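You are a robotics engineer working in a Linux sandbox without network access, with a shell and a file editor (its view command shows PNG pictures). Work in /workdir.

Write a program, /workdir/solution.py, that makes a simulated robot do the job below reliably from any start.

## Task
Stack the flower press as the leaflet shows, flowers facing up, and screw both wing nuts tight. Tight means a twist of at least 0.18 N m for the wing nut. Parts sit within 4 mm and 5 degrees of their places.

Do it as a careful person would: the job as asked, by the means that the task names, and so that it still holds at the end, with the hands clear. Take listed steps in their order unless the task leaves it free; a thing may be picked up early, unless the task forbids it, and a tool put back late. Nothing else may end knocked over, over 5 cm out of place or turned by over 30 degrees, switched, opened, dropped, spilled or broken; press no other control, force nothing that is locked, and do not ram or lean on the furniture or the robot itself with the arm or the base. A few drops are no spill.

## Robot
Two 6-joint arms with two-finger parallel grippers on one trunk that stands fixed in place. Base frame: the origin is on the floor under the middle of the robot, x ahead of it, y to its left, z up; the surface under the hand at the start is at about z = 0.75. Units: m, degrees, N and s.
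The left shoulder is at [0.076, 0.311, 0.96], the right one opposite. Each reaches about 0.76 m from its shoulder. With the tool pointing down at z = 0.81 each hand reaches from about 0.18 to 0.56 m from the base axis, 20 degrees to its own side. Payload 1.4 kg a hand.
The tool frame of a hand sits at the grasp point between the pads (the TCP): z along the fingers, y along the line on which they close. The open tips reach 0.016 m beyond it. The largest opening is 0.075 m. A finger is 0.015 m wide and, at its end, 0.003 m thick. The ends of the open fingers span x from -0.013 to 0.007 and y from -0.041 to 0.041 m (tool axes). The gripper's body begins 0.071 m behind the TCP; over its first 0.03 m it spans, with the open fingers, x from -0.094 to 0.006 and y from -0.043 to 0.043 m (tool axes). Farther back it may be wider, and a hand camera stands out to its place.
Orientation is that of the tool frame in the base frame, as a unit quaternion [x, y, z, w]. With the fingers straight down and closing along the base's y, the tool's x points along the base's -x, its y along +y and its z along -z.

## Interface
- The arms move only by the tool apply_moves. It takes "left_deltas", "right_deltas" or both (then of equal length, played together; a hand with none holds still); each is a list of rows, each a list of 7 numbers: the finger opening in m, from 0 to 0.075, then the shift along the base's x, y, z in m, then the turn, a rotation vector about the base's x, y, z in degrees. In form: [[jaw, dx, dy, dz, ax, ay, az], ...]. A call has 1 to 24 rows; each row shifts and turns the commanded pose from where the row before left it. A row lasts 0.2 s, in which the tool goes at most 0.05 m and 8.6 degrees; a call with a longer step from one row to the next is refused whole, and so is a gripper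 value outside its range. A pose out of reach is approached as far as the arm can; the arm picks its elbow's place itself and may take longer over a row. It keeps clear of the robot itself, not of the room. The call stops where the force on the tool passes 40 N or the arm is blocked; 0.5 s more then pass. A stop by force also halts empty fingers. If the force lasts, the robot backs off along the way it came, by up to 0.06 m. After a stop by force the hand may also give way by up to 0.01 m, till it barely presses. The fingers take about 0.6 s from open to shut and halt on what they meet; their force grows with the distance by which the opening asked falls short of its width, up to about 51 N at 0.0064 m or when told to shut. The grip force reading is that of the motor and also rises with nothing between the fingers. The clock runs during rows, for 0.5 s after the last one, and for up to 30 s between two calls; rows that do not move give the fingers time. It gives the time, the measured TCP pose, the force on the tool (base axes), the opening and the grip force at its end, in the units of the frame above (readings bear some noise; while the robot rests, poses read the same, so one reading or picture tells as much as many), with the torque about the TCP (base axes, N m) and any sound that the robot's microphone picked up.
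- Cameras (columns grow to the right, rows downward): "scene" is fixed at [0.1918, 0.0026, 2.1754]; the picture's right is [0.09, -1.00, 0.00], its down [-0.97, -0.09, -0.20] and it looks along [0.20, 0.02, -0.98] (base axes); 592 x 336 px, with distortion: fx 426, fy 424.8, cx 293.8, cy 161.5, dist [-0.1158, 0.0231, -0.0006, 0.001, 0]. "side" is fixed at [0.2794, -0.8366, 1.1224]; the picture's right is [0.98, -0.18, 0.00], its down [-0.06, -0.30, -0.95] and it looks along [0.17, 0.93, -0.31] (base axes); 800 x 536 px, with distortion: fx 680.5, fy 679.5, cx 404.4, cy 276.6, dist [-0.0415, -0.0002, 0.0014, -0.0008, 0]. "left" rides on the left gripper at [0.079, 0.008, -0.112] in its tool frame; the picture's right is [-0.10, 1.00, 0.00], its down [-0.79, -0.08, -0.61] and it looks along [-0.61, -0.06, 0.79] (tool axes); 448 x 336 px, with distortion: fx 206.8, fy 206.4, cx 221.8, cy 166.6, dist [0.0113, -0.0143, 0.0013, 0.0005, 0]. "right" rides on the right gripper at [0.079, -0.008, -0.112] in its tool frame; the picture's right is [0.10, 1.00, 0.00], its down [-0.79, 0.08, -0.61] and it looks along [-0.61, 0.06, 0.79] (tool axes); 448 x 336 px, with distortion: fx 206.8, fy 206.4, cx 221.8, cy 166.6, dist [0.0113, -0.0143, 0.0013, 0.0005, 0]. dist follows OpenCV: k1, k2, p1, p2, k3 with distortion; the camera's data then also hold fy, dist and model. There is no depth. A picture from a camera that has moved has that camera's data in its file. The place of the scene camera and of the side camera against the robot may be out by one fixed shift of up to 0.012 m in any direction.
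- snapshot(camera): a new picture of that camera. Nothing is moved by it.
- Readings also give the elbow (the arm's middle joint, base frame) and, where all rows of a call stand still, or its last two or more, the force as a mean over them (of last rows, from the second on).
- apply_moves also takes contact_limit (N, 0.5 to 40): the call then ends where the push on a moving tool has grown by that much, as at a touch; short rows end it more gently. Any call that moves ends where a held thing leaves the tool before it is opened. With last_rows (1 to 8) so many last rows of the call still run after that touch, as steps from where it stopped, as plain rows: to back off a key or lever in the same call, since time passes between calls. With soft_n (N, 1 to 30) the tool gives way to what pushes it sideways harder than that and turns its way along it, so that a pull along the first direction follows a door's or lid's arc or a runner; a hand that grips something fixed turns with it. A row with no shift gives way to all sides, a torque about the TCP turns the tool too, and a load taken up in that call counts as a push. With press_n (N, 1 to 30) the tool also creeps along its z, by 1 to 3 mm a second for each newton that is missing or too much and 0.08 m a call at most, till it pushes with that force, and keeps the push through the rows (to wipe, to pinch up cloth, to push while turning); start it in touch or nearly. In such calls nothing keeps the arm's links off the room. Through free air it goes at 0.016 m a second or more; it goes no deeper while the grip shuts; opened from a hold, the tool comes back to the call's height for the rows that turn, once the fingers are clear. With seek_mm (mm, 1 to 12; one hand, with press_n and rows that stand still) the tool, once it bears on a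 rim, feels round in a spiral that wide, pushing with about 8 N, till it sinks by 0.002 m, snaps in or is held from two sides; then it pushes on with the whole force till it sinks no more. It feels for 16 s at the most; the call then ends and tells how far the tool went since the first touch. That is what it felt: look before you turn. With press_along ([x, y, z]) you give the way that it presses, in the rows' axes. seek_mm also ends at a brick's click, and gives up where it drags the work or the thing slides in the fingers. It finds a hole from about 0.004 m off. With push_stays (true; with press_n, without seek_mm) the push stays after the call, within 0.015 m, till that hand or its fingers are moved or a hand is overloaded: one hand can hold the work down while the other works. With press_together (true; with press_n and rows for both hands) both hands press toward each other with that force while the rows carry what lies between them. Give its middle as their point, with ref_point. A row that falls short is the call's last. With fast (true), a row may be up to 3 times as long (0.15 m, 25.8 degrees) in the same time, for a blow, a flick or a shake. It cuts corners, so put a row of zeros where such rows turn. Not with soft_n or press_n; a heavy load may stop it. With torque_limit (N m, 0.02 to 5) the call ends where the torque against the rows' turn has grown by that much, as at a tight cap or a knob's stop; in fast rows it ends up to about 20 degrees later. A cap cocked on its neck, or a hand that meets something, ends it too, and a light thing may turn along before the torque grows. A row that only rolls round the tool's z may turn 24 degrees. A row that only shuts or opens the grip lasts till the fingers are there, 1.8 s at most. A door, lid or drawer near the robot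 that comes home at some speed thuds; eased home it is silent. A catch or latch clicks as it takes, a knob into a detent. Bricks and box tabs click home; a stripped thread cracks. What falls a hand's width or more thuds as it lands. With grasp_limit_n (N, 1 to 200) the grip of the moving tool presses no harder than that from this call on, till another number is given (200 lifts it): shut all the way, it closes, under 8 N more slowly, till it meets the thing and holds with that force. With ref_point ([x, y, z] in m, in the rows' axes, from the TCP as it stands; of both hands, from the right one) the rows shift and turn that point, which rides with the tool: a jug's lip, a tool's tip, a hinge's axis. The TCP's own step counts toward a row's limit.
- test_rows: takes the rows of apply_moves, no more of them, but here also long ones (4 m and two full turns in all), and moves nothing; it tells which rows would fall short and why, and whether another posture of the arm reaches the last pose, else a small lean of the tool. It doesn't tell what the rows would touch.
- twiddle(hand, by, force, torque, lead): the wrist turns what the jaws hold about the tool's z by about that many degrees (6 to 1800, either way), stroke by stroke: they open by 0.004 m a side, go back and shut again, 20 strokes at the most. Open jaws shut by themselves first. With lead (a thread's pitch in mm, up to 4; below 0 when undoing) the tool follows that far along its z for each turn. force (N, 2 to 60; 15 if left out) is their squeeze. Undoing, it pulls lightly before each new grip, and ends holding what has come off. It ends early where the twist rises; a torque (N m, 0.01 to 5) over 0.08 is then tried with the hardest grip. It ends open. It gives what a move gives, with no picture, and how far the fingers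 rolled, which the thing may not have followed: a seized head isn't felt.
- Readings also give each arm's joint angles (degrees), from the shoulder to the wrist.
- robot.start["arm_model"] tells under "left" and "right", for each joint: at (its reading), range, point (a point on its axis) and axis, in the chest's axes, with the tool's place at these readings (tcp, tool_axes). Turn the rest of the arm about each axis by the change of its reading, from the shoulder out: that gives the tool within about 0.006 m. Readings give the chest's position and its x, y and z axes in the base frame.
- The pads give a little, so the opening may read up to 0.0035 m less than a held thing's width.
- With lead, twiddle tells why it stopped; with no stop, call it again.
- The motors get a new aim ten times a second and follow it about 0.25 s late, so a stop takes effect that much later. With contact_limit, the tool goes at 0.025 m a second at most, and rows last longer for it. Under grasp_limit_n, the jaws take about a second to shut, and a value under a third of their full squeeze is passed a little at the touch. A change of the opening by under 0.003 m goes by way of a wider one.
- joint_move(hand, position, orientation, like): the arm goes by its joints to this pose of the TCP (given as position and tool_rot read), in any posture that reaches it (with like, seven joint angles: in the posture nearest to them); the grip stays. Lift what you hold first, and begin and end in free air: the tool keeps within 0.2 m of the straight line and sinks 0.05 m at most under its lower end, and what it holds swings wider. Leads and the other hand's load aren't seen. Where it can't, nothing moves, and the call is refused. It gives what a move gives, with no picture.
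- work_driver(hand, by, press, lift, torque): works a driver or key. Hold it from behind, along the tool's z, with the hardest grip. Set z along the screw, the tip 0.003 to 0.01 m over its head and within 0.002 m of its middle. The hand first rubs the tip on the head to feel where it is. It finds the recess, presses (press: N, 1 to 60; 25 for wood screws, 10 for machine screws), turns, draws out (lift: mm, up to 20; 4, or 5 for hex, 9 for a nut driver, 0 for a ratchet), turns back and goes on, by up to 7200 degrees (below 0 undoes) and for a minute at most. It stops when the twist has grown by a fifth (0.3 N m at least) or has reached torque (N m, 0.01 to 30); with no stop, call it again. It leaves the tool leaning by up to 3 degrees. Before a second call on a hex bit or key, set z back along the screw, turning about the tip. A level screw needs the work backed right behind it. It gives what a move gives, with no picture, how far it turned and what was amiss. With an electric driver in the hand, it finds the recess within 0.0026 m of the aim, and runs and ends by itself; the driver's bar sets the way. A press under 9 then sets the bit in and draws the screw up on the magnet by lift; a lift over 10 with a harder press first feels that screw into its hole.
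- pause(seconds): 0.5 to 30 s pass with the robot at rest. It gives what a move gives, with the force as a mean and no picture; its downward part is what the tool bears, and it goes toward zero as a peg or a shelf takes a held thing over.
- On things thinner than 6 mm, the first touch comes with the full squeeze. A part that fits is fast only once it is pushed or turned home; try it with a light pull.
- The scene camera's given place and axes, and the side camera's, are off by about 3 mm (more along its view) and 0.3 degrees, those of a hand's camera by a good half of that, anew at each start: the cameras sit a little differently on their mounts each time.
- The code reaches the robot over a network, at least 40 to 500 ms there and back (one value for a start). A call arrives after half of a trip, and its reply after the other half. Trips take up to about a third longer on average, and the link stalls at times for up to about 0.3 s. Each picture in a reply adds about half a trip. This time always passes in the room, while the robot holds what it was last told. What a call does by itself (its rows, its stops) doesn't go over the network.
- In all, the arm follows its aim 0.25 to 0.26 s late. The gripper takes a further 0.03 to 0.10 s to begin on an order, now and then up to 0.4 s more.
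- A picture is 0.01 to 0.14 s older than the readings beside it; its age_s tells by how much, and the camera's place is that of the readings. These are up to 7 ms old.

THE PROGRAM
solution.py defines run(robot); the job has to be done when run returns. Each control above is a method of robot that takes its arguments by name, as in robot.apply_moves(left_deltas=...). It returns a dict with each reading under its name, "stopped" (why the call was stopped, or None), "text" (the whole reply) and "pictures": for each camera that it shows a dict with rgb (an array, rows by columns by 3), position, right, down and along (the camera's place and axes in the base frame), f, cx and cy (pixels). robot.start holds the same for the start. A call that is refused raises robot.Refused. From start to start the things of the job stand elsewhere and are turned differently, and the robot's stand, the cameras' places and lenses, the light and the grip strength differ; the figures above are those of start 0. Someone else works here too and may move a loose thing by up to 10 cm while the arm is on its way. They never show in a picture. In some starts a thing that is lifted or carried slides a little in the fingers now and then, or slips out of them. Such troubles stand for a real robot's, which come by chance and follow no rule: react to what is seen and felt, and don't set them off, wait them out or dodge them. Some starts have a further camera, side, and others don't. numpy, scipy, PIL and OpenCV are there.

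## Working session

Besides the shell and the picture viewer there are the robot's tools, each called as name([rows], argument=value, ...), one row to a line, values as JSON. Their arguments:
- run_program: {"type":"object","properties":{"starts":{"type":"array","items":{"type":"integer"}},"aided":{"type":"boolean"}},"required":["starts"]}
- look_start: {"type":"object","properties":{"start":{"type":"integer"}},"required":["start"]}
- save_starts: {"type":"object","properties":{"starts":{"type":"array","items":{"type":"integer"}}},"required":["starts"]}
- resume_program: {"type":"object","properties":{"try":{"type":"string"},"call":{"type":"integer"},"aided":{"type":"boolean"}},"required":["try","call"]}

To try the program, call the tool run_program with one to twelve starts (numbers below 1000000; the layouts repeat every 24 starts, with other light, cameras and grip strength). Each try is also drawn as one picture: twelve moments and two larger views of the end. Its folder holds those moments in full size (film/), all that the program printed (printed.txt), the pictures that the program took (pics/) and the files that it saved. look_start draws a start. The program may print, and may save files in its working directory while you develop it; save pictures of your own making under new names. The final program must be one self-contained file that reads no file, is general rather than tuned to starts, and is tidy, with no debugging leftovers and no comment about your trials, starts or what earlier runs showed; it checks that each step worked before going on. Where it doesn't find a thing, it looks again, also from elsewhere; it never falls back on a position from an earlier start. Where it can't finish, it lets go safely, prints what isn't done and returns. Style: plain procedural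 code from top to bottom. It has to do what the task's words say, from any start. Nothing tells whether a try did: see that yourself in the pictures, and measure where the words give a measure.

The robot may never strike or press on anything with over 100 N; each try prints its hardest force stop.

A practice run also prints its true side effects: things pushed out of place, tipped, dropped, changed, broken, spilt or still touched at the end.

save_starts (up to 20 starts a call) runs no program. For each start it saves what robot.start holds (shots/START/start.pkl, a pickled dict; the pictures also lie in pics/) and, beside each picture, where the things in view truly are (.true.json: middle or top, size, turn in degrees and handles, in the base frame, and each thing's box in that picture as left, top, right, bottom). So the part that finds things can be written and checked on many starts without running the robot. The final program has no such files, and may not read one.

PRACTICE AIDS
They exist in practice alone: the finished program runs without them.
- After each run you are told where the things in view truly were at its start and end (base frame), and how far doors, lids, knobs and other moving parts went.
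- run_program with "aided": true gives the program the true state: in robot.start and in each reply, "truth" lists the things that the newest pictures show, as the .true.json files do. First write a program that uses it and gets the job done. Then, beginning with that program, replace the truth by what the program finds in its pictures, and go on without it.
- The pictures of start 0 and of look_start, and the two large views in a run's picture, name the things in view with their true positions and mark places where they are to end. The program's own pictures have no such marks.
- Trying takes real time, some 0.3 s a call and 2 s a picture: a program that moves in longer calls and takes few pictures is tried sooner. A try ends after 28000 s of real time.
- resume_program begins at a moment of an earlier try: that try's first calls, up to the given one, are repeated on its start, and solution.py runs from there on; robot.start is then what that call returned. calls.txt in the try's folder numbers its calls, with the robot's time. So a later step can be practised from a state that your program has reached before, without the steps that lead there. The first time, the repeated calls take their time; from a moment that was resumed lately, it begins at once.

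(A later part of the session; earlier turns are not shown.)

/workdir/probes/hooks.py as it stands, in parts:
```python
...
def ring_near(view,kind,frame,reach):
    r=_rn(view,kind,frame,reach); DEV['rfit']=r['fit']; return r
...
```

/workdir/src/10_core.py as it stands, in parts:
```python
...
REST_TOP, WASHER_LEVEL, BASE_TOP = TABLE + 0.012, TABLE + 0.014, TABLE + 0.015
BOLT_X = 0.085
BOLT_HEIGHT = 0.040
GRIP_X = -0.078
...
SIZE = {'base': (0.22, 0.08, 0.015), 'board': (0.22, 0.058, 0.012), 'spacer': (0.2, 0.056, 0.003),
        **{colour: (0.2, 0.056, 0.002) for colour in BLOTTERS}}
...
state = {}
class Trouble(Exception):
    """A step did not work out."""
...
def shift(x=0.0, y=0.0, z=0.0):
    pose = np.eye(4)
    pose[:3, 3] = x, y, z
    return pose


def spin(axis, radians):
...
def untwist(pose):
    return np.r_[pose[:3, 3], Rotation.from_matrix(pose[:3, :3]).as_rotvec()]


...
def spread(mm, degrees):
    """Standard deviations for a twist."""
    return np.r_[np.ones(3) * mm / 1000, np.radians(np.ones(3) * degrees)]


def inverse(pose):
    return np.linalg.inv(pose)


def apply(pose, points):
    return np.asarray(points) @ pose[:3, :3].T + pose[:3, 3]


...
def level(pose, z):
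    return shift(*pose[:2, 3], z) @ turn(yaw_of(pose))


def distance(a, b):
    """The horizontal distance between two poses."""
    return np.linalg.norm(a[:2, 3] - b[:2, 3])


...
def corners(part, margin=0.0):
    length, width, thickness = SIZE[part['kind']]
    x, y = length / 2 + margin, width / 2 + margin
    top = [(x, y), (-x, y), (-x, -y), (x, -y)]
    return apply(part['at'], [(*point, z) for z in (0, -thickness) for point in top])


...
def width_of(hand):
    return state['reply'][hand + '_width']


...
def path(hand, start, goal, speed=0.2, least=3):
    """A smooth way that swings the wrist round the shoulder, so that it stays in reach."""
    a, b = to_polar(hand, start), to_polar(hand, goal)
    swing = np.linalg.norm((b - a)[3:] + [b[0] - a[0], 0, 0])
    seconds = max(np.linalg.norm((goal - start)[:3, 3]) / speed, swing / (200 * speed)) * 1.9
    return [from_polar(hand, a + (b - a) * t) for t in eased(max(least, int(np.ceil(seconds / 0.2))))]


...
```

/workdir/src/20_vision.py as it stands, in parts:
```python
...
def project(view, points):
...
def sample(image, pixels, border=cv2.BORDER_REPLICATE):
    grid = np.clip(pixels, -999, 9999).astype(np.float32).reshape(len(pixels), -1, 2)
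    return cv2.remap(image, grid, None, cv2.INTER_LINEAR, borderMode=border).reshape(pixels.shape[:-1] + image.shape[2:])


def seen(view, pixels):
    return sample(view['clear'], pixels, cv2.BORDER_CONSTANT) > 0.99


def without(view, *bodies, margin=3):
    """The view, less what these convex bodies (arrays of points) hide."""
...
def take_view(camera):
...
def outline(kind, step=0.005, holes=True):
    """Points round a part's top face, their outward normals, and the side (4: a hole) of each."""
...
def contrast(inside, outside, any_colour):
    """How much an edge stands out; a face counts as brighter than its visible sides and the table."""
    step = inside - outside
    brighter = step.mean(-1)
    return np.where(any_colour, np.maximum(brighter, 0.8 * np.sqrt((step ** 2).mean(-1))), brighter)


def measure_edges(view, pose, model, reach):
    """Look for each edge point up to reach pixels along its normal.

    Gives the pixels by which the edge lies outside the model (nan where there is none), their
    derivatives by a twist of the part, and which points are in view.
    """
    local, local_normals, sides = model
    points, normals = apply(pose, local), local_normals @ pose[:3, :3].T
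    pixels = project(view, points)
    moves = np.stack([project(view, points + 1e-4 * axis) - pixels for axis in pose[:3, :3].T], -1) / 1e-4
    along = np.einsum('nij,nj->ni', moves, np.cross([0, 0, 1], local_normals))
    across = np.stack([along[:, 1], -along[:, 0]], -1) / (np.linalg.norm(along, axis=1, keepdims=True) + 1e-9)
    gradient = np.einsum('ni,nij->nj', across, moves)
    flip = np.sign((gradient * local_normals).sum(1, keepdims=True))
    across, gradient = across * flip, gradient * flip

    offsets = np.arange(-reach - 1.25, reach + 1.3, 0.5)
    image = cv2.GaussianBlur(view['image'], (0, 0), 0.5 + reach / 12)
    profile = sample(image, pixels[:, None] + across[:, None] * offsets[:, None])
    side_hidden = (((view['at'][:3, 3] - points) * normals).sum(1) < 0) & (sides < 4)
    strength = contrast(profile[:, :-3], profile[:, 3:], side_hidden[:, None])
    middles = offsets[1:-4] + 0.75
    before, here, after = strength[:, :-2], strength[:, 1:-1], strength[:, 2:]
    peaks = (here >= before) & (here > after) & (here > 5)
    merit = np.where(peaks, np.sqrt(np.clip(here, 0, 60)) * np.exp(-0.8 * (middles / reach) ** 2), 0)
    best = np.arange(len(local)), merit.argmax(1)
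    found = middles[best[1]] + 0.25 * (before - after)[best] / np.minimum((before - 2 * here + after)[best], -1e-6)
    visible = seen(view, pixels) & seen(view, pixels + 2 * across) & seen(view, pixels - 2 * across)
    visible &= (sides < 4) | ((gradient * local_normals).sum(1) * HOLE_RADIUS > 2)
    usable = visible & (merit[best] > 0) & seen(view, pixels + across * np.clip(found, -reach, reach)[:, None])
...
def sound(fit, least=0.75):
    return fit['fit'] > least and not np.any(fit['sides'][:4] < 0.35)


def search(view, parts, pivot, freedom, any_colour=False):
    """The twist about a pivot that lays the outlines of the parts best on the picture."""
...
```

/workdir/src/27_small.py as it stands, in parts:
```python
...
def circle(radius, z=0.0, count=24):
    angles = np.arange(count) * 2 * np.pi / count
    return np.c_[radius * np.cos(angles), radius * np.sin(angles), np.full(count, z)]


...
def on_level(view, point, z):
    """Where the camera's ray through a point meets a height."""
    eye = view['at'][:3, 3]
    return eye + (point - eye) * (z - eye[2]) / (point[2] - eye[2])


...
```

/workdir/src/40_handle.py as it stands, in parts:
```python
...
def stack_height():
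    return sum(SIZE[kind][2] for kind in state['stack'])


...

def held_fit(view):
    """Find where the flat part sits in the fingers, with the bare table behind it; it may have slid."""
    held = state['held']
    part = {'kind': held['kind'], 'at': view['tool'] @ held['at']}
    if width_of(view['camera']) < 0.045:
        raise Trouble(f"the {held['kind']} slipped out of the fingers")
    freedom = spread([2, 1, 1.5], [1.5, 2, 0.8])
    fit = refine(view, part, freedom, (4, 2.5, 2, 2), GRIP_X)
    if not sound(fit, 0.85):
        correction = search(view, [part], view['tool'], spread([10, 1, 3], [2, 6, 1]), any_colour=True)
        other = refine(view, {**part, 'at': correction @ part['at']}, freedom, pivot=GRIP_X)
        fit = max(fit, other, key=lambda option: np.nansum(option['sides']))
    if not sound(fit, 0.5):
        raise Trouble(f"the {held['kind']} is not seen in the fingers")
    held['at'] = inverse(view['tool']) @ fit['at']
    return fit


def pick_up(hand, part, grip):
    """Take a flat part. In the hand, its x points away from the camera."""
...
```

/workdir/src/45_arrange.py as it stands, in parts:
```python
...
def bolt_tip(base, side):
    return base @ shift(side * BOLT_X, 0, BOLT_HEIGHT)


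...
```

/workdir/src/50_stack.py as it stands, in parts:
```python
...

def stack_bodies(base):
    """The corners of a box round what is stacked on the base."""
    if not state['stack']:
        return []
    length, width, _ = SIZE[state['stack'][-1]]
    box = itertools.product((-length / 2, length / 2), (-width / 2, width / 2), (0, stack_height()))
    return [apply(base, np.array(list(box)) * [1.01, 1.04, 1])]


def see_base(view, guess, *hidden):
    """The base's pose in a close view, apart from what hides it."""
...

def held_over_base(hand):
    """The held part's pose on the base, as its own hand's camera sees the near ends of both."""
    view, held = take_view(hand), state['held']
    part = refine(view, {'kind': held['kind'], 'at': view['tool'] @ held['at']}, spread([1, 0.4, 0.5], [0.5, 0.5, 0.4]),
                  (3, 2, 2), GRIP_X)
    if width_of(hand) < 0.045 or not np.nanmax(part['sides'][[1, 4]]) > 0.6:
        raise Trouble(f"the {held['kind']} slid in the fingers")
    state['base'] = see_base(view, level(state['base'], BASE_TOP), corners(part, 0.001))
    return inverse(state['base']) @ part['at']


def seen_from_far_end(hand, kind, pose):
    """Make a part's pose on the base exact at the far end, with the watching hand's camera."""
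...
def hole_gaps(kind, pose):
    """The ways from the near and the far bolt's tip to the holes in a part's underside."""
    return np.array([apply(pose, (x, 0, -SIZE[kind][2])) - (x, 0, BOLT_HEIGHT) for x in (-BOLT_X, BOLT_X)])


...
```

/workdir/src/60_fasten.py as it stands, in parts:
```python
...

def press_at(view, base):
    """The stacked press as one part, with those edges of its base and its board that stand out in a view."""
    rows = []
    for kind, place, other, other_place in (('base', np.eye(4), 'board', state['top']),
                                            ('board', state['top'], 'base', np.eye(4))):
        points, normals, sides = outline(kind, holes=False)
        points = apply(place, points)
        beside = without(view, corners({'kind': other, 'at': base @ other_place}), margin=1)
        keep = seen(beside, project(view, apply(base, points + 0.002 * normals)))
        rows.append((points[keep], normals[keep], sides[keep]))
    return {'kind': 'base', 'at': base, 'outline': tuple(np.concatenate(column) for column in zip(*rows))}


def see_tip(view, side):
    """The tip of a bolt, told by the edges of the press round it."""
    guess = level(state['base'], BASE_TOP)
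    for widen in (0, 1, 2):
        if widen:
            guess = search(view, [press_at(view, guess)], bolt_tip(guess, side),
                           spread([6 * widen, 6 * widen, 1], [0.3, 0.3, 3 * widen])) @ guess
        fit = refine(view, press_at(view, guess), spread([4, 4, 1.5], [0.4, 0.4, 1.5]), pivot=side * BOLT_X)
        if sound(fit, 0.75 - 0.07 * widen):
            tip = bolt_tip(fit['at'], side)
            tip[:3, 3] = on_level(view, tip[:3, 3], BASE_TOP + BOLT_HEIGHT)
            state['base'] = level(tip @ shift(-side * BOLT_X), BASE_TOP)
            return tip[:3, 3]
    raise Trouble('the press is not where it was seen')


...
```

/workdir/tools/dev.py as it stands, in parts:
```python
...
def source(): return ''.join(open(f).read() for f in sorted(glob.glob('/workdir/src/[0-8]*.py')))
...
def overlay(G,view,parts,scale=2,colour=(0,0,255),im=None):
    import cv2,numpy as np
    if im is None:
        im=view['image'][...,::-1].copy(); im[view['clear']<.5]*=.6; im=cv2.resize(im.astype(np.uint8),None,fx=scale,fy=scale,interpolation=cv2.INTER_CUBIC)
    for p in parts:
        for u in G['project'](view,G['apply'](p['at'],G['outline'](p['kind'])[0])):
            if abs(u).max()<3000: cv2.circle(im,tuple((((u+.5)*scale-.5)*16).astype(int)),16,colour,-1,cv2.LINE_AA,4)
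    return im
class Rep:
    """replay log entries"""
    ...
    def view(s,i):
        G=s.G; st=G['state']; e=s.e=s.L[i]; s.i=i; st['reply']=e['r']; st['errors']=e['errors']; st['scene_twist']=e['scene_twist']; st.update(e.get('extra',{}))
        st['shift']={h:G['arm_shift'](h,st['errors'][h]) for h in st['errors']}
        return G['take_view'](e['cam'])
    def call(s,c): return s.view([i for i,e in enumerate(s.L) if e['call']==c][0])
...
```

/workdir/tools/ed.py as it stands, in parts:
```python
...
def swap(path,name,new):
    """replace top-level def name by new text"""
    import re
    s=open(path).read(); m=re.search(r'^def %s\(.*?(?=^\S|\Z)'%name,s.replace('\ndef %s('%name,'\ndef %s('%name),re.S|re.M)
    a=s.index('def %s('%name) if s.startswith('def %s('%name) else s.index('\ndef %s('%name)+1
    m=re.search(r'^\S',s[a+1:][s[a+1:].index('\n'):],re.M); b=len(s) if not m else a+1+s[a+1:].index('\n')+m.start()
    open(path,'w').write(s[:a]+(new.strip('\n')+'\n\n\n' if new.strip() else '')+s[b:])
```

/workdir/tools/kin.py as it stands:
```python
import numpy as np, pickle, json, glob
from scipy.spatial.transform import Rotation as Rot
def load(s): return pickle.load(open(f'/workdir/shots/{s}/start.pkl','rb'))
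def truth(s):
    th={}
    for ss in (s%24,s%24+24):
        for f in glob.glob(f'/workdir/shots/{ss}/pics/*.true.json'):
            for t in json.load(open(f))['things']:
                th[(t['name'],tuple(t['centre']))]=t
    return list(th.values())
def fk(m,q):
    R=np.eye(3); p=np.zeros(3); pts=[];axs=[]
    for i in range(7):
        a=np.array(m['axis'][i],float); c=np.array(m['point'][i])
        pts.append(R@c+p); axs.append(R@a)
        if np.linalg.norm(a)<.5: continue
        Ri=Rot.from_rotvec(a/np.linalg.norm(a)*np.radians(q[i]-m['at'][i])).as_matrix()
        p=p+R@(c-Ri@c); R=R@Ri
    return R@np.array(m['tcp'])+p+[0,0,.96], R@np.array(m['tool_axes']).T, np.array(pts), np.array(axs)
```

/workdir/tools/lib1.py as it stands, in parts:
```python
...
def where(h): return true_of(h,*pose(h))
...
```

View /workdir/view/a.png

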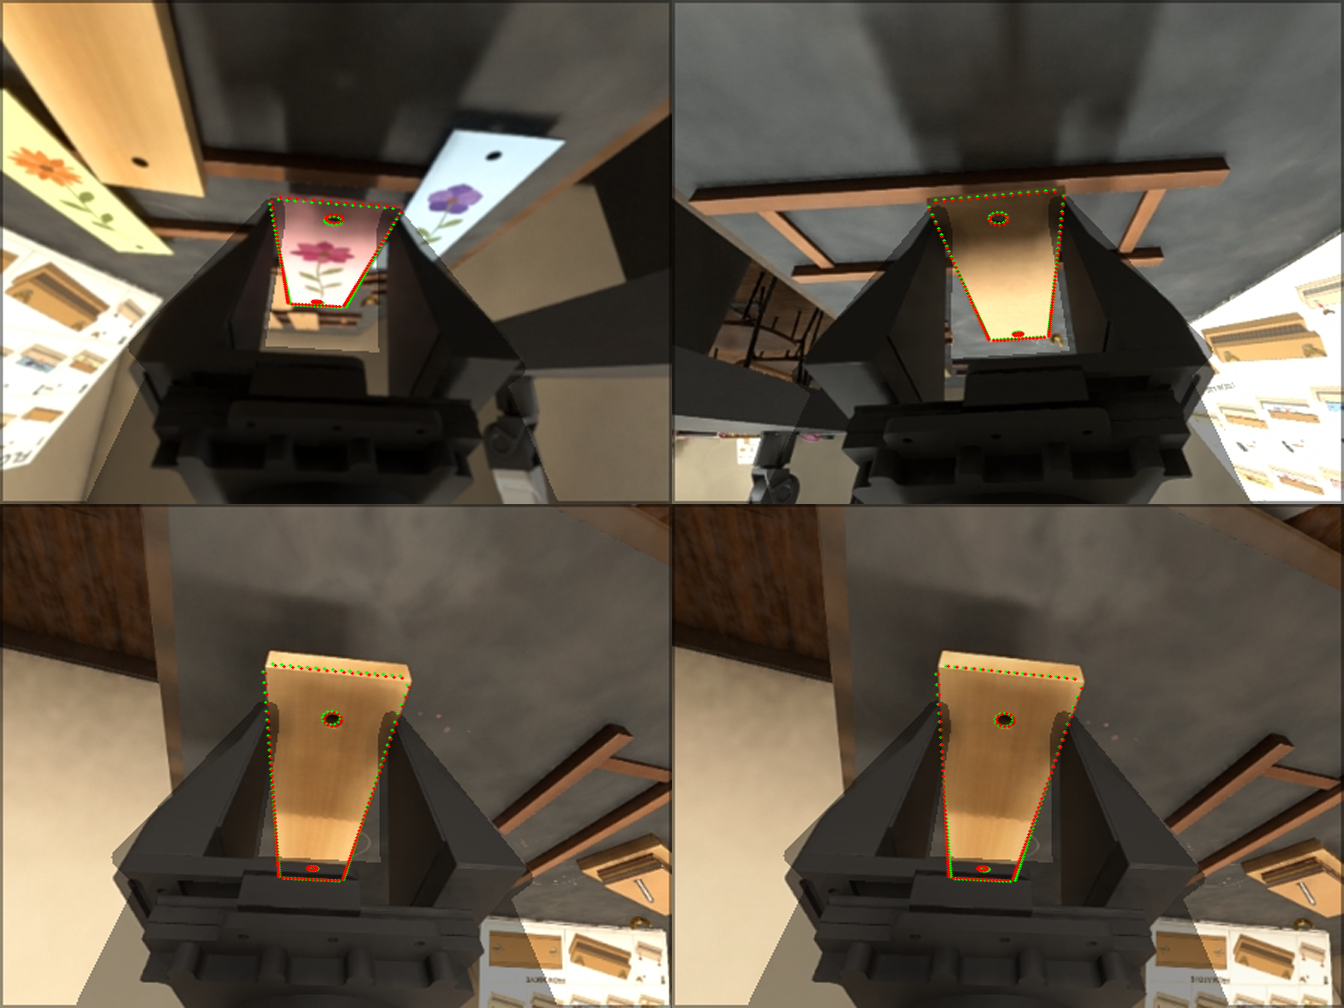

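```bash
cd /workdir && cat > tools/st0.py <<'E'
# replay stacking views: st0.py run:call ... ; draws every fit made
import sys; sys.path.insert(0,'/workdir/tools')
from dev import *
exec(source())
ims=[]; _r=refine; FS=[]
def refine(*a,**k):
    f=_r(*a,**k); FS.append(f); return f
SC=float(sys.argv[1])
for a in sys.argv[2:]:
    run,c,*kind=a.split(':'); R=Rep(globals(),run); v=R.call(int(c)); tag=R.e['tag']; FS.clear(); r=''
    try:
        if tag=='held_over_base': r=(hole_gaps(state['held']['kind'],held_over_base(v['camera']))*1e3).round(1).tolist()
        elif tag=='check_top':
            b=level(state['base'],BASE_TOP); see_base(v,b,corners({'kind':kind[0],'at':b@shift(z=stack_height()+SIZE[kind[0]][2])},.002))
        elif tag=='seen_from_far_end':
            i=R.i; R.view(i-1); k=state['held']['kind']; p=held_over_base(R.e['cam']); R.view(i); FS.clear(); r=(hole_gaps(k,seen_from_far_end(v['camera'],k,p))*1e3).round(1).tolist()
    except Trouble as t: r=t
    best={}
    for f in FS:
        if f['kind'] not in best or np.nansum(f['sides'])>=np.nansum(best[f['kind']]['sides']): best[f['kind']]=f
    print(a,tag,r,[(k,round(float(f['fit']),2),f['sides'].round(1).tolist()) for k,f in best.items()])
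    im=overlay(globals(),v,[],SC)
    for k,f in best.items(): overlay(globals(),v,[f],SC,(0,0,255) if k=='base' else (0,255,0),im)
    c=project(v,min((bolt_tip(state['base'],s)[:3,3] for s in(1,-1)),key=lambda p:np.linalg.norm(p-v['at'][:3,3])))
    ims.append(cv2.getRectSubPix(im,(500,420),(float(c[0]*SC),float(c[1]*SC-40))))
while len(ims)%3: ims.append(ims[0]*0)
cv2.imwrite('view/a.png',np.vstack([np.hstack(ims[i:i+3]) for i in range(0,len(ims),3)]))
E
grep -E "^\[(47[5-9]|48[0-9]|49[0-3]) " runs/024_start6/printed.txt | cut -c1-110 | tail -8; python3 tools/st0.py 3 024_start6:724 024_start6:771 024_start6:493 024_start6:311 024_start4:136 024_start5:463:board
```

```text
[484 1041s]    far [[0.3, 1.2, -5.7], [-0.0, 1.5, 4.5]] [0.797, 0.813]
[486 1045s] own [[0.2, 0.8, -13.3], [-0.2, 0.0, -0.8]] lag [-0.3, 0.7, 3.5]
[487 1045s]    far [[0.4, 0.6, -12.8], [0.0, 0.6, -2.3]] [0.789, 0.806]
[489 1049s] own [[-0.3, -1.0, -7.0], [-0.7, -1.6, 5.0]] lag [-1.6, 2.1, -6.5]
[490 1049s]    far [[0.1, -1.1, -7.3], [-0.3, -0.9, 3.4]] [0.795, 0.812]
[492 1053s] own [[0.3, 1.3, -12.3], [-0.1, 0.1, -0.2]] lag [-0.5, 0.6, 2.8]
[493 1053s]    far [[0.5, 1.2, -11.8], [0.2, 0.8, -1.6]] [0.79, 0.807]
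[493 1053s] TROUBLE stack_part the spacer does not go on the far bolt
024_start6:724 held_over_base [[0.7, 0.2, 0.1], [-1.1, -0.0, 24.5]] [('board', 0.53, [nan, 1.0, 0.2, 0.9, 0.0]), ('base', 1.0, [nan, 1.0, 1.0, 1.0, nan])]
024_start6:771 seen_from_far_end the far end of the board is not seen [('base', 1.0, [1.0, nan, 1.0, nan, nan]), ('board', 0.5, [0.0, nan, 1.0, 1.0, 0.0])]
024_start6:493 seen_from_far_end [[0.5, 1.2, -11.8], [0.2, 0.8, -1.6]] [('base', 1.0, [1.0, nan, 1.0, 1.0, nan]), ('spacer', 0.97, [1.0, nan, 0.9, 1.0, 1.0])]
024_start6:311 held_over_base the spacer slid in the fingers [('spacer', 0.72, [1.0, 0.1, 1.0, 0.9, 0.2])]
024_start4:136 held_over_base the spacer slid in the fingers [('spacer', 0.69, [1.0, 0.5, 0.7, 0.7, 0.4])]
024_start5:463:board check_top the base is not where it was seen [('base', 0.6, [nan, 1.0, nan, 1.0, nan])]
```

View /workdir/view/a.png

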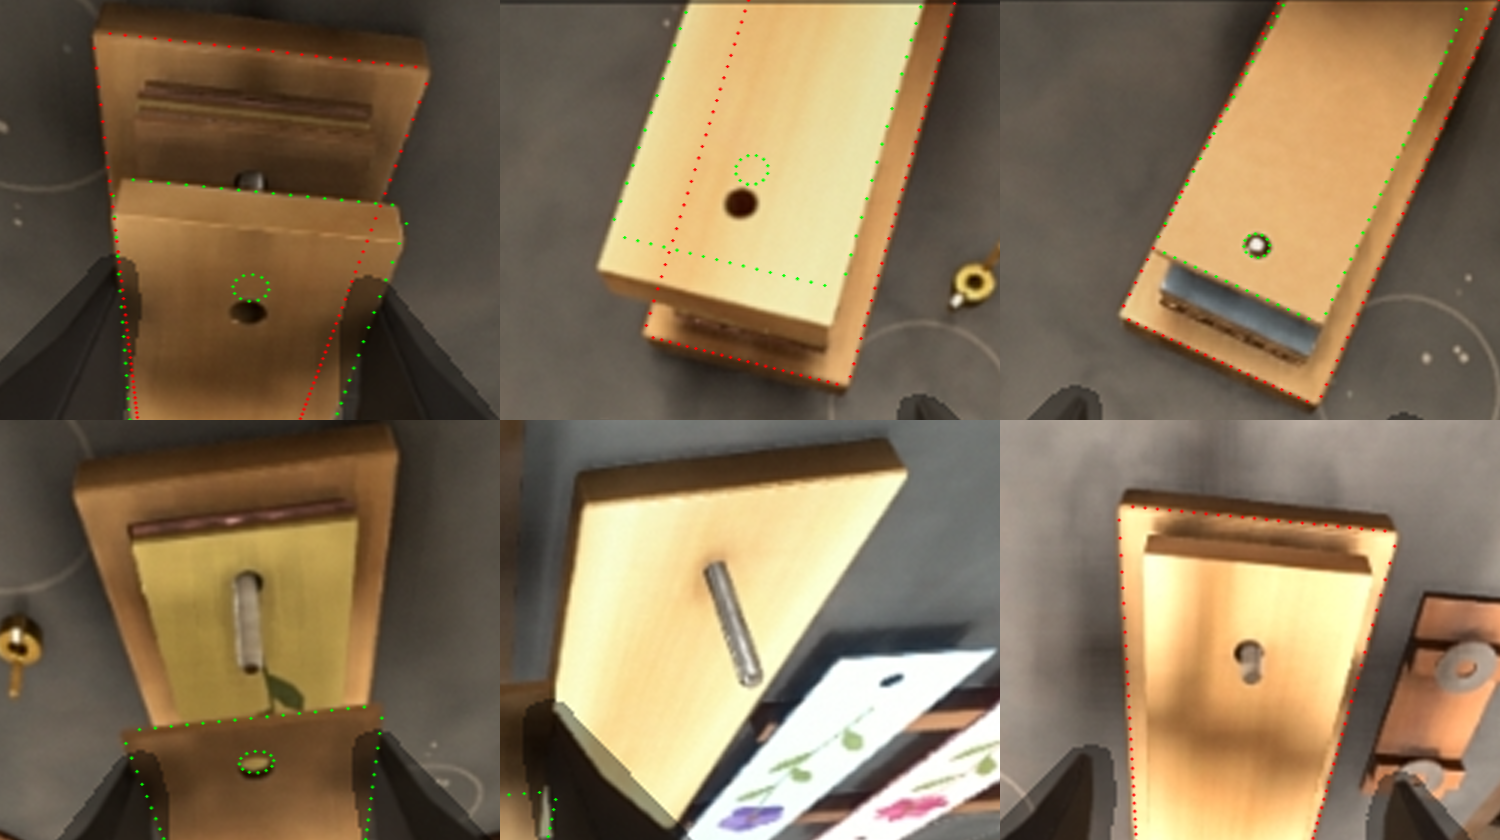

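```bash
cd /workdir && cp -r src /tmp/src_024 && python3 - <<'E'
import sys; sys.path.insert(0,'tools'); from ed import *
f='src/20_vision.py'
sub(f,"def measure_edges(view, pose, model, reach):","def measure_edges(view, pose, model, thickness, reach):")
sub(f,"""    profile = sample(image, pixels[:, None] + across[:, None] * offsets[:, None])
    side_hidden = (((view['at'][:3, 3] - points) * normals).sum(1) < 0) & (sides < 4)
    strength = contrast(profile[:, :-3], profile[:, 3:], side_hidden[:, None])
""","""    feet = project(view, points - thickness * pose[:3, 2])
    side_hidden = ((view['at'][:3, 3] - points) * normals).sum(1) < 0
    side_wide = (((feet - pixels) * across).sum(1) > 3.5) & (sides < 4) & (local[:, 2] == 0) & seen(view, feet)
    upper, lower = (sample(image, p[:, None] + across[:, None] * offsets[:, None]) for p in (pixels, feet))
    upper, lower = (contrast(p[:, :-3], p[:, 3:], (side_hidden | side_wide)[:, None]) for p in (upper, lower))
    strength = np.where(side_wide[:, None], 0.4 * (np.abs(upper) ** 0.5 + np.abs(lower) ** 0.5) ** 2, upper)
""")
sub(f,"measure_edges(view, pose, model, reach)\n        step","measure_edges(view, pose, model, SIZE[part['kind']][2], reach)\n        step")
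sub(f,"""    \"\"\"Look for each edge point up to reach pixels along its normal.
""","""    \"\"\"Look for each edge point up to reach pixels along its normal; a wide side face counts with both its edges.
""")
f='src/40_handle.py'
swap(f,'held_fit','''
def held_fit(view):
    """Find where the flat part sits in the fingers; if it has slid, its near hole tells how far."""
    held = state['held']
    if width_of(view['camera']) < 0.045:
        raise Trouble(f"the {held['kind']} slipped out of the fingers")
    pose, freedom = view['tool'] @ held['at'], spread([1.5, 0.6, 1], [1, 1.5, 0.6])
    fit = refine(view, {'kind': held['kind'], 'at': pose}, freedom, (3, 2, 2), GRIP_X)
    if not (fit['sides'][4] > 0.6 and fit['fit'] > 0.7):
        for slide, droop in itertools.product(np.linspace(-0.015, 0.015, 11), np.radians([0, 5, 10, 16])):
            start = pose @ shift(GRIP_X) @ spin(1, droop) @ shift(slide - GRIP_X)
            other = refine(view, {**fit, 'at': start}, freedom, (3, 2), GRIP_X)
            if other['sides'][4] > 0.7 and other['fit'] > fit['fit'] + 0.1 - 0.3 * (fit['sides'][4] < 0.15):
                fit = other
    if fit['fit'] < 0.45:
        raise Trouble(f"the {held['kind']} is not seen in the fingers")
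    held['at'] = inverse(view['tool']) @ fit['at']
    return fit
''')
swap(f,'look_at','''
def look_at(hand, part, freedom):
    """Fit a part in a new picture of a hand's camera; None if it is not there."""
    view = take_view(hand)
    fit = refine(view, part, freedom)
    for widen in (1, 2):
        if not sound(fit):
            correction = search(view, [part], part['at'], freedom * widen)
            fit = refine(view, {**part, 'at': correction @ part['at']}, freedom)
    return fit if sound(fit, 0.65) else None


def press_at(view, base):
    """The base and its stack as one part, with those of their edges that stand out in a view."""
    if not state['stack']:
        return {'kind': 'base', 'at': base}
    layers, rows = [('base', np.eye(4)), (state['stack'][-1], state['top'])], []
    for (kind, place), (other, other_place) in itertools.permutations(layers):
        points, normals, sides = outline(kind, holes=False)
        points = apply(place, points)
        beside = without(view, corners({'kind': other, 'at': base @ other_place}), margin=1)
        keep = seen(beside, project(view, apply(base, points + 0.002 * normals)))
        rows.append((points[keep], normals[keep], sides[keep]))
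    return {'kind': 'base', 'at': base, 'outline': tuple(np.concatenate(column) for column in zip(*rows))}


def see_base(view, guess, *hidden):
    """The base's pose in a hand's view, apart from what hides it."""
    view = without(view, *hidden, margin=2)
    for widen in (0, 1, 2):
        if widen:
            guess = search(view, [press_at(view, guess)], guess,
                           spread([6 * widen, 6 * widen, 1], [0.3, 0.3, 3 * widen])) @ guess
        fit = refine(view, press_at(view, guess), spread([4, 4, 1.5], [0.4, 0.4, 1.5]))
        if sound(fit, 0.75 - 0.07 * widen):
            return fit['at']
    raise Trouble('the base is not where it was seen')
''')
f='src/50_stack.py'
swap(f,'stack_bodies',''); swap(f,'see_base','')
swap(f,'held_over_base','''
def held_over_base(hand):
    """The held part's pose on the base, as its own hand's camera sees the near ends of both."""
    view = take_view(hand)
    part = held_fit(view)
    state['base'] = see_base(view, level(state['base'], BASE_TOP), corners(part, 0.001))
    return inverse(state['base']) @ part['at']
''')
f='src/60_fasten.py'
swap(f,'press_at','')
swap(f,'see_tip','''
def see_tip(view, side):
    """The tip of a bolt, told by the edges of the press round it."""
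    tip = bolt_tip(see_base(view, level(state['base'], BASE_TOP)), side)
    tip[:3, 3] = on_level(view, tip[:3, 3], BASE_TOP + BOLT_HEIGHT)
    state['base'] = level(tip @ shift(-side * BOLT_X), BASE_TOP)
    return tip[:3, 3]
''')
E
cat > tools/st1.py <<'E'
# regression of held_fit/see_base over whole runs: old numbers from the log's next state vs new
import sys; sys.path.insert(0,'/workdir/tools')
from dev import *
exec(source())
for run in sys.argv[1:]:
    R=Rep(globals(),run); D=[]; H=[]; t0=time.time()
    for i,e in enumerate(R.L):
        if e['tag'] not in('held_over_base','pick_up','lay_on_bolts'): continue
        v=R.view(i); at0=state['held']['at'].copy(); state['held']=dict(state['held'])
        try:
            f=held_fit(v); d=untwist(inverse(at0@shift(-BOLT_X))@state['held']['at']@shift(-BOLT_X))*np.r_[[1000]*3,[57]*3]; H.append([f['fit'],f['sides'][4],f['sides'][1]])
            if abs(d[:3]).max()>2.5 or abs(d[3:]).max()>3 or f['sides'][4]<.5: print(' ',e['call'],e['tag'],f['kind'],round(f['fit'],2),f['sides'].round(1),d.round(1))
            if e['tag']=='held_over_base':
                b=see_base(v,level(state['base'],BASE_TOP),corners(f,.001)); old=R.L[i+1]['extra']['base'] if i+1<len(R.L) else b
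                s=min((1,-1),key=lambda s:distance(bolt_tip(b,s),v['tool'])); D.append((bolt_tip(b,s)-bolt_tip(old,s))[:3,3]*1e3)
                if abs(D[-1]).max()>2: print('  base',e['call'],D[-1].round(1))
        except Trouble as t: print(' ',e['call'],e['tag'],t)
    print(run,len(H),'fit,hole,end p5',np.nanpercentile(H,5,axis=0).round(2),'base diff',np.median(np.abs(D),0).round(2),round(time.time()-t0),'s')
E
python3 tools/st1.py 024_start3 024_start4 024_start6 2>&1 | cut -c1-130 | awk '{ if (NR<45 || /024_/) print }'
```

```text
  187 lay_on_bolts pink 0.82 [1.  0.2 1.  1.  0.4] [ 0.6  0.  -0.3  0.2 -0.1 -0.1]
  227 pick_up pink 0.77 [1.  0.1 0.9 1.  0.4] [ 1.5  0.2  0.2 -0.1  0.6  0.1]
024_start3 15 fit,hole,end p5 [0.78 0.43 0.06] base diff [0.02 0.19 0.02] 2 s
  129 pick_up spacer 0.98 [1.  1.  1.  1.  0.9] [ 2.6  0.2  0.4 -0.2 -0.1 -0. ]
  135 lay_on_bolts spacer 0.68 [1.  0.  1.  0.7 0.4] [-0.2  0.1 -0.5  0.1 -0.1 -0. ]
  337 pick_up spacer 0.87 [1.  1.  1.  1.  0.2] [ 0.2  0.3  0.1 -0.1 -0.3 -0.9]
  343 lay_on_bolts spacer 0.99 [1.  0.9 1.  1.  1. ] [ 3.7  0.3  1.2  0.3  0.7 -0.1]
024_start4 63 fit,hole,end p5 [0.74 0.57 0.55] base diff [0.02 0.29 0.03] 12 s
  231 held_over_base spacer 0.8 [nan 0.9 1.  1.  0. ] [-0.   0.1  0.2  0.1 -0.  -0. ]
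  232 held_over_base spacer 0.78 [nan 0.9 0.9 1.  0. ] [ 0.   0.1  0.1  0.1 -0.1  0. ]
  235 held_over_base spacer 0.65 [nan 0.9 0.6 0.8 0.3] [ 0.  -0.3  0.1 -0.  -0.5  0.1]
  308 lay_on_bolts spacer 0.91 [0.6 1.  0.9 1.  1. ] [ 1.6  0.   1.3 -0.3 10.6  0.2]
  base 340 [-1.4 -4.2  0.2]
  351 held_over_base spacer 0.73 [nan 0.9 0.7 1.  0.4] [ 0.1 -0.1 -0.1 -0.   0.4  0.1]
  base 427 [-1.4 -4.1  0.2]
  444 held_over_base spacer 0.81 [nan 1.  0.8 1.  0.4] [-0.  -0.   0.  -0.1  0.2  0.2]
  base 623 [-1.3 -4.   0.3]
  631 held_over_base spacer 0.81 [nan 0.9 1.  1.  0.4] [ 0.1  0.2  0.  -0.   0.5  0. ]
  634 held_over_base spacer 0.69 [nan 1.  0.6 1.  0.2] [ 0.3  0.   0.1  0.2 -1.   0.4]
  670 pick_up board 0.96 [nan 1.  1.  1.  0.8] [ 4.6  0.9  0.9  0.3  1.  -0.7]
  676 lay_on_bolts board 0.93 [nan 0.8 1.  1.  1. ] [ 6.3  0.1  1.2 -0.2  0.9 -0. ]
  677 held_over_base board 1.0 [nan  1.  1.  1.  1.] [ 6.4 -0.   1.1 -0.1  1.   0. ]
  679 held_over_base board 0.95 [nan 0.8 1.  1.  1. ] [ 6.3 -0.   1.1 -0.3  0.9  0.1]
  682 held_over_base board 0.99 [nan 1.  1.  1.  0.9] [ 7.2 -0.   0.2 -0.2  0.2  0.1]
  684 held_over_base board 0.92 [nan 0.6 1.  1.  1. ] [ 6.1 -0.   1.1 -0.1  0.9  0.1]
  686 held_over_base board 1.0 [nan  1.  1.  1.  1.] [ 6.4 -0.   1.1 -0.3  1.1  0.1]
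  688 held_over_base board 1.0 [nan  1.  1.  1.  1.] [ 7.2 -0.   0.2 -0.2  0.5  0.1]
  690 held_over_base board 1.0 [nan  1.  1.  1.  1.] [ 7.3 -0.   0.2 -0.2  0.6  0.1]
  692 held_over_base board 1.0 [nan  1.  1.  1.  1.] [ 7.3 -0.   0.2 -0.3  0.8  0.1]
  694 held_over_base board 1.0 [nan  1.  1.  1.  1.] [ 7.4 -0.   0.2 -0.3  1.   0.1]
  696 held_over_base board 0.99 [nan 0.9 1.  1.  1. ] [ 7.2 -0.   0.4 -0.3  1.3  0.1]
  698 held_over_base board 1.0 [nan  1.  1.  1.  1.] [ 7.3 -0.   0.3 -0.1  1.5  0.1]
  700 held_over_base board 1.0 [nan  1.  1.  1.  1.] [ 7.3 -0.   0.4 -0.2  1.7  0.1]
  702 held_over_base board 1.0 [nan  1.  1.  1.  1.] [ 7.3 -0.   0.3 -0.3  1.7  0.1]
  704 held_over_base board 1.0 [nan  1.  1.  1.  1.] [ 7.3 -0.1  0.4 -0.3  2.   0.2]
  706 held_over_base board 0.99 [nan 0.9 1.  1.  1. ] [ 7.4 -0.   0.3 -0.3  2.3  0.1]
  708 held_over_base board 1.0 [nan  1.  1.  1.  1.] [ 7.5 -0.   0.4 -0.4  2.4  0.2]
  710 held_over_base board 1.0 [nan  1.  1.  1.  1.] [ 7.5 -0.   0.3 -0.4  2.6  0.2]
  712 held_over_base board 1.0 [nan  1.  1.  1.  1.] [ 7.5 -0.   0.4 -0.3  2.7  0.2]
  714 held_over_base board 1.0 [nan  1.  1.  1.  1.] [ 7.5 -0.   0.4 -0.3  2.9  0.2]
  716 held_over_base board 0.99 [nan 0.9 1.  1.  1. ] [ 7.4 -0.1  0.5 -0.3  3.2  0.2]
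  718 held_over_base board 0.96 [nan 0.9 1.  0.9 1. ] [ 7.5 -0.1  0.4 -0.3  3.2  0.2]
  720 held_over_base board 1.0 [nan  1.  1.  1.  1.] [ 7.6 -0.1  0.4 -0.3  3.4  0.2]
  722 held_over_base board 0.99 [nan 1.  1.  1.  0.9] [ 7.6 -0.1  0.5 -0.3  3.7  0.2]
024_start6 158 fit,hole,end p5 [0.78 0.5  0.79] base diff [0.07 0.21 0.02] 100 s
```

```bash
cd /workdir && grep -E "^\[(33[89]|34[0-3]) " runs/024_start6/printed.txt | cut -c1-100; python3 tools/st0.py 3 024_start6:340 024_start6:427 024_start6:308 | cut -c1-200; cp view/a.png view/b.png; grep -n "nut" runs/024_start1/printed.txt | head -14 | cut -c1-120; cat > tools/nu0.py <<'E'
import sys; sys.path.insert(0,'/workdir/tools')
from dev import *
exec(source())
R=Rep(globals(),'024_start1'); ims=[]
for i,e in enumerate(R.L):
    if e['tag']=='gap_now' and e['extra']['held']['kind']=='nut':
        v=R.view(i); fr=v['tool']@state['held']['at']; r=ring_near({**v,'clear':v['clear']*0+1},'nut',fr,.004); print(e['call'],round(r['fit'],2),(inverse(fr)@r['at'])[:2,3]*1e3)
        s=7; im=cv2.resize(v['image'][...,::-1].astype(np.uint8),None,fx=s,fy=s,interpolation=cv2.INTER_CUBIC)
        for u in project(v,apply(r['at'],np.r_[circle(.007,0,12),circle(.003,0,8)])): cv2.circle(im,tuple((((u+.5)*s-.5)*16).astype(int)),16,(0,0,255),-1,cv2.LINE_AA,4)
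        c=project(v,fr[:3,3]); ims.append(cv2.getRectSubPix(im,(375,420),(float(c[0]*s),float(c[1]*s))))
cv2.imwrite('view/a.png',np.vstack([cv2.imread('view/b.png'),np.hstack([ims[0],ims[2],ims[-3],ims[-1]])]))
E
python3 tools/nu0.py
```

```text
[338 791s] own [[-1.0, -87.2, 28.0], [-1.2, -85.4, 37.4]] lag [-1.0, 3.5, -2.3]
[340 795s] own [[6.3, 0.0, 24.6], [5.9, -2.7, 35.2]] lag [-2.1, 0.1, 0.2]
[341 795s]    far [[6.4, 0.1, 24.6], [6.1, -2.2, 33.1]] [0.827, 0.842]
[343 798s] own [[-1.5, 0.2, 16.7], [-2.0, -0.0, 28.5]] lag [-1.5, 0.9, 2.9]
024_start6:340 held_over_base [[1.8, 0.0, 24.4], [1.5, -2.7, 35.0]] [('spacer', 0.96, [nan, 1.0, 1.0, 1.0, 0.8]), ('base', 1.0, [nan, 1.0, 1.0, 1.0, nan])]
024_start6:427 held_over_base [[0.5, -1.2, 21.6], [0.2, -3.1, 31.2]] [('spacer', 1.0, [nan, 1.0, 1.0, 1.0, 1.0]), ('base', 1.0, [nan, 1.0, 1.0, 1.0, nan])]
024_start6:308 lay_on_bolts  []
2:[58 165s] small left nut ('0.91', [639.0, 121.0, 758.0], 42, [-2.0, 2.0, -8.5, np.float64(1.0)])
3:[71 202s] small left nut ('0.94', [332.0, 244.0, 758.0], 72, [-4.0, 0.0, -8.5, np.float64(1.0)])
155:[565 1174s] small left nut ('0.94', [331.0, 246.0, 758.0], 72, [-5.0, 2.0, -8.5, np.float64(1.0)])
157:[568 1181s] small left nut ('0.92', [332.0, 244.0, 758.0], 72, [-4.0, 0.0, -8.5, np.float64(1.0)])
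159:[575 1192s] small left nut ('0.91', [332.0, 245.0, 758.0], 66, [-4.0, 1.0, -8.5, np.float64(-5.0)])
161:While screwing on a wing nut: the nut is not seen in the fingers
163:[598 1237s] small left nut ('0.91', [636.0, 119.0, 758.0], 42, [-5.0, 0.0, -8.5, np.float64(1.0)])
165:[604 1254s] small left nut None
166:While screwing on a wing nut: the nut is not where it was seen
167:[608 1263s] small left nut None
168:[616 1279s] small left nut ('0.93', [600.0, 208.0, 758.0], 36, [-3.0, 1.0, -8.5, np.float64(-1.0)])
169:[618 1282s] small left nut ('0.93', [600.0, 208.0, 758.0], 36, [-3.0, 1.0, -8.5, np.float64(-1.0)])
171:[624 1299s] small left nut ('0.94', [600.0, 206.5, 758.0], 36, [-3.0, -0.5, -8.5, np.float64(-1.0)])
173:[631 1309s] small left nut ('0.94', [600.0, 206.5, 758.0], 36, [-3.0, -0.5, -8.5, np.float64(-1.0)])
585 0.4 [-0.75 -0.25]
666 0.43 [ 2.25 -0.5 ]
700 0.39 [ 2.75 -0.75]
737 0.48 [ 2.  -0.5]
744 0.53 [ 0.   -0.25]
746 0.51 [ 0.00000000e+00 -5.55111512e-14]
748 0.4 [-1.75  1.  ]
```

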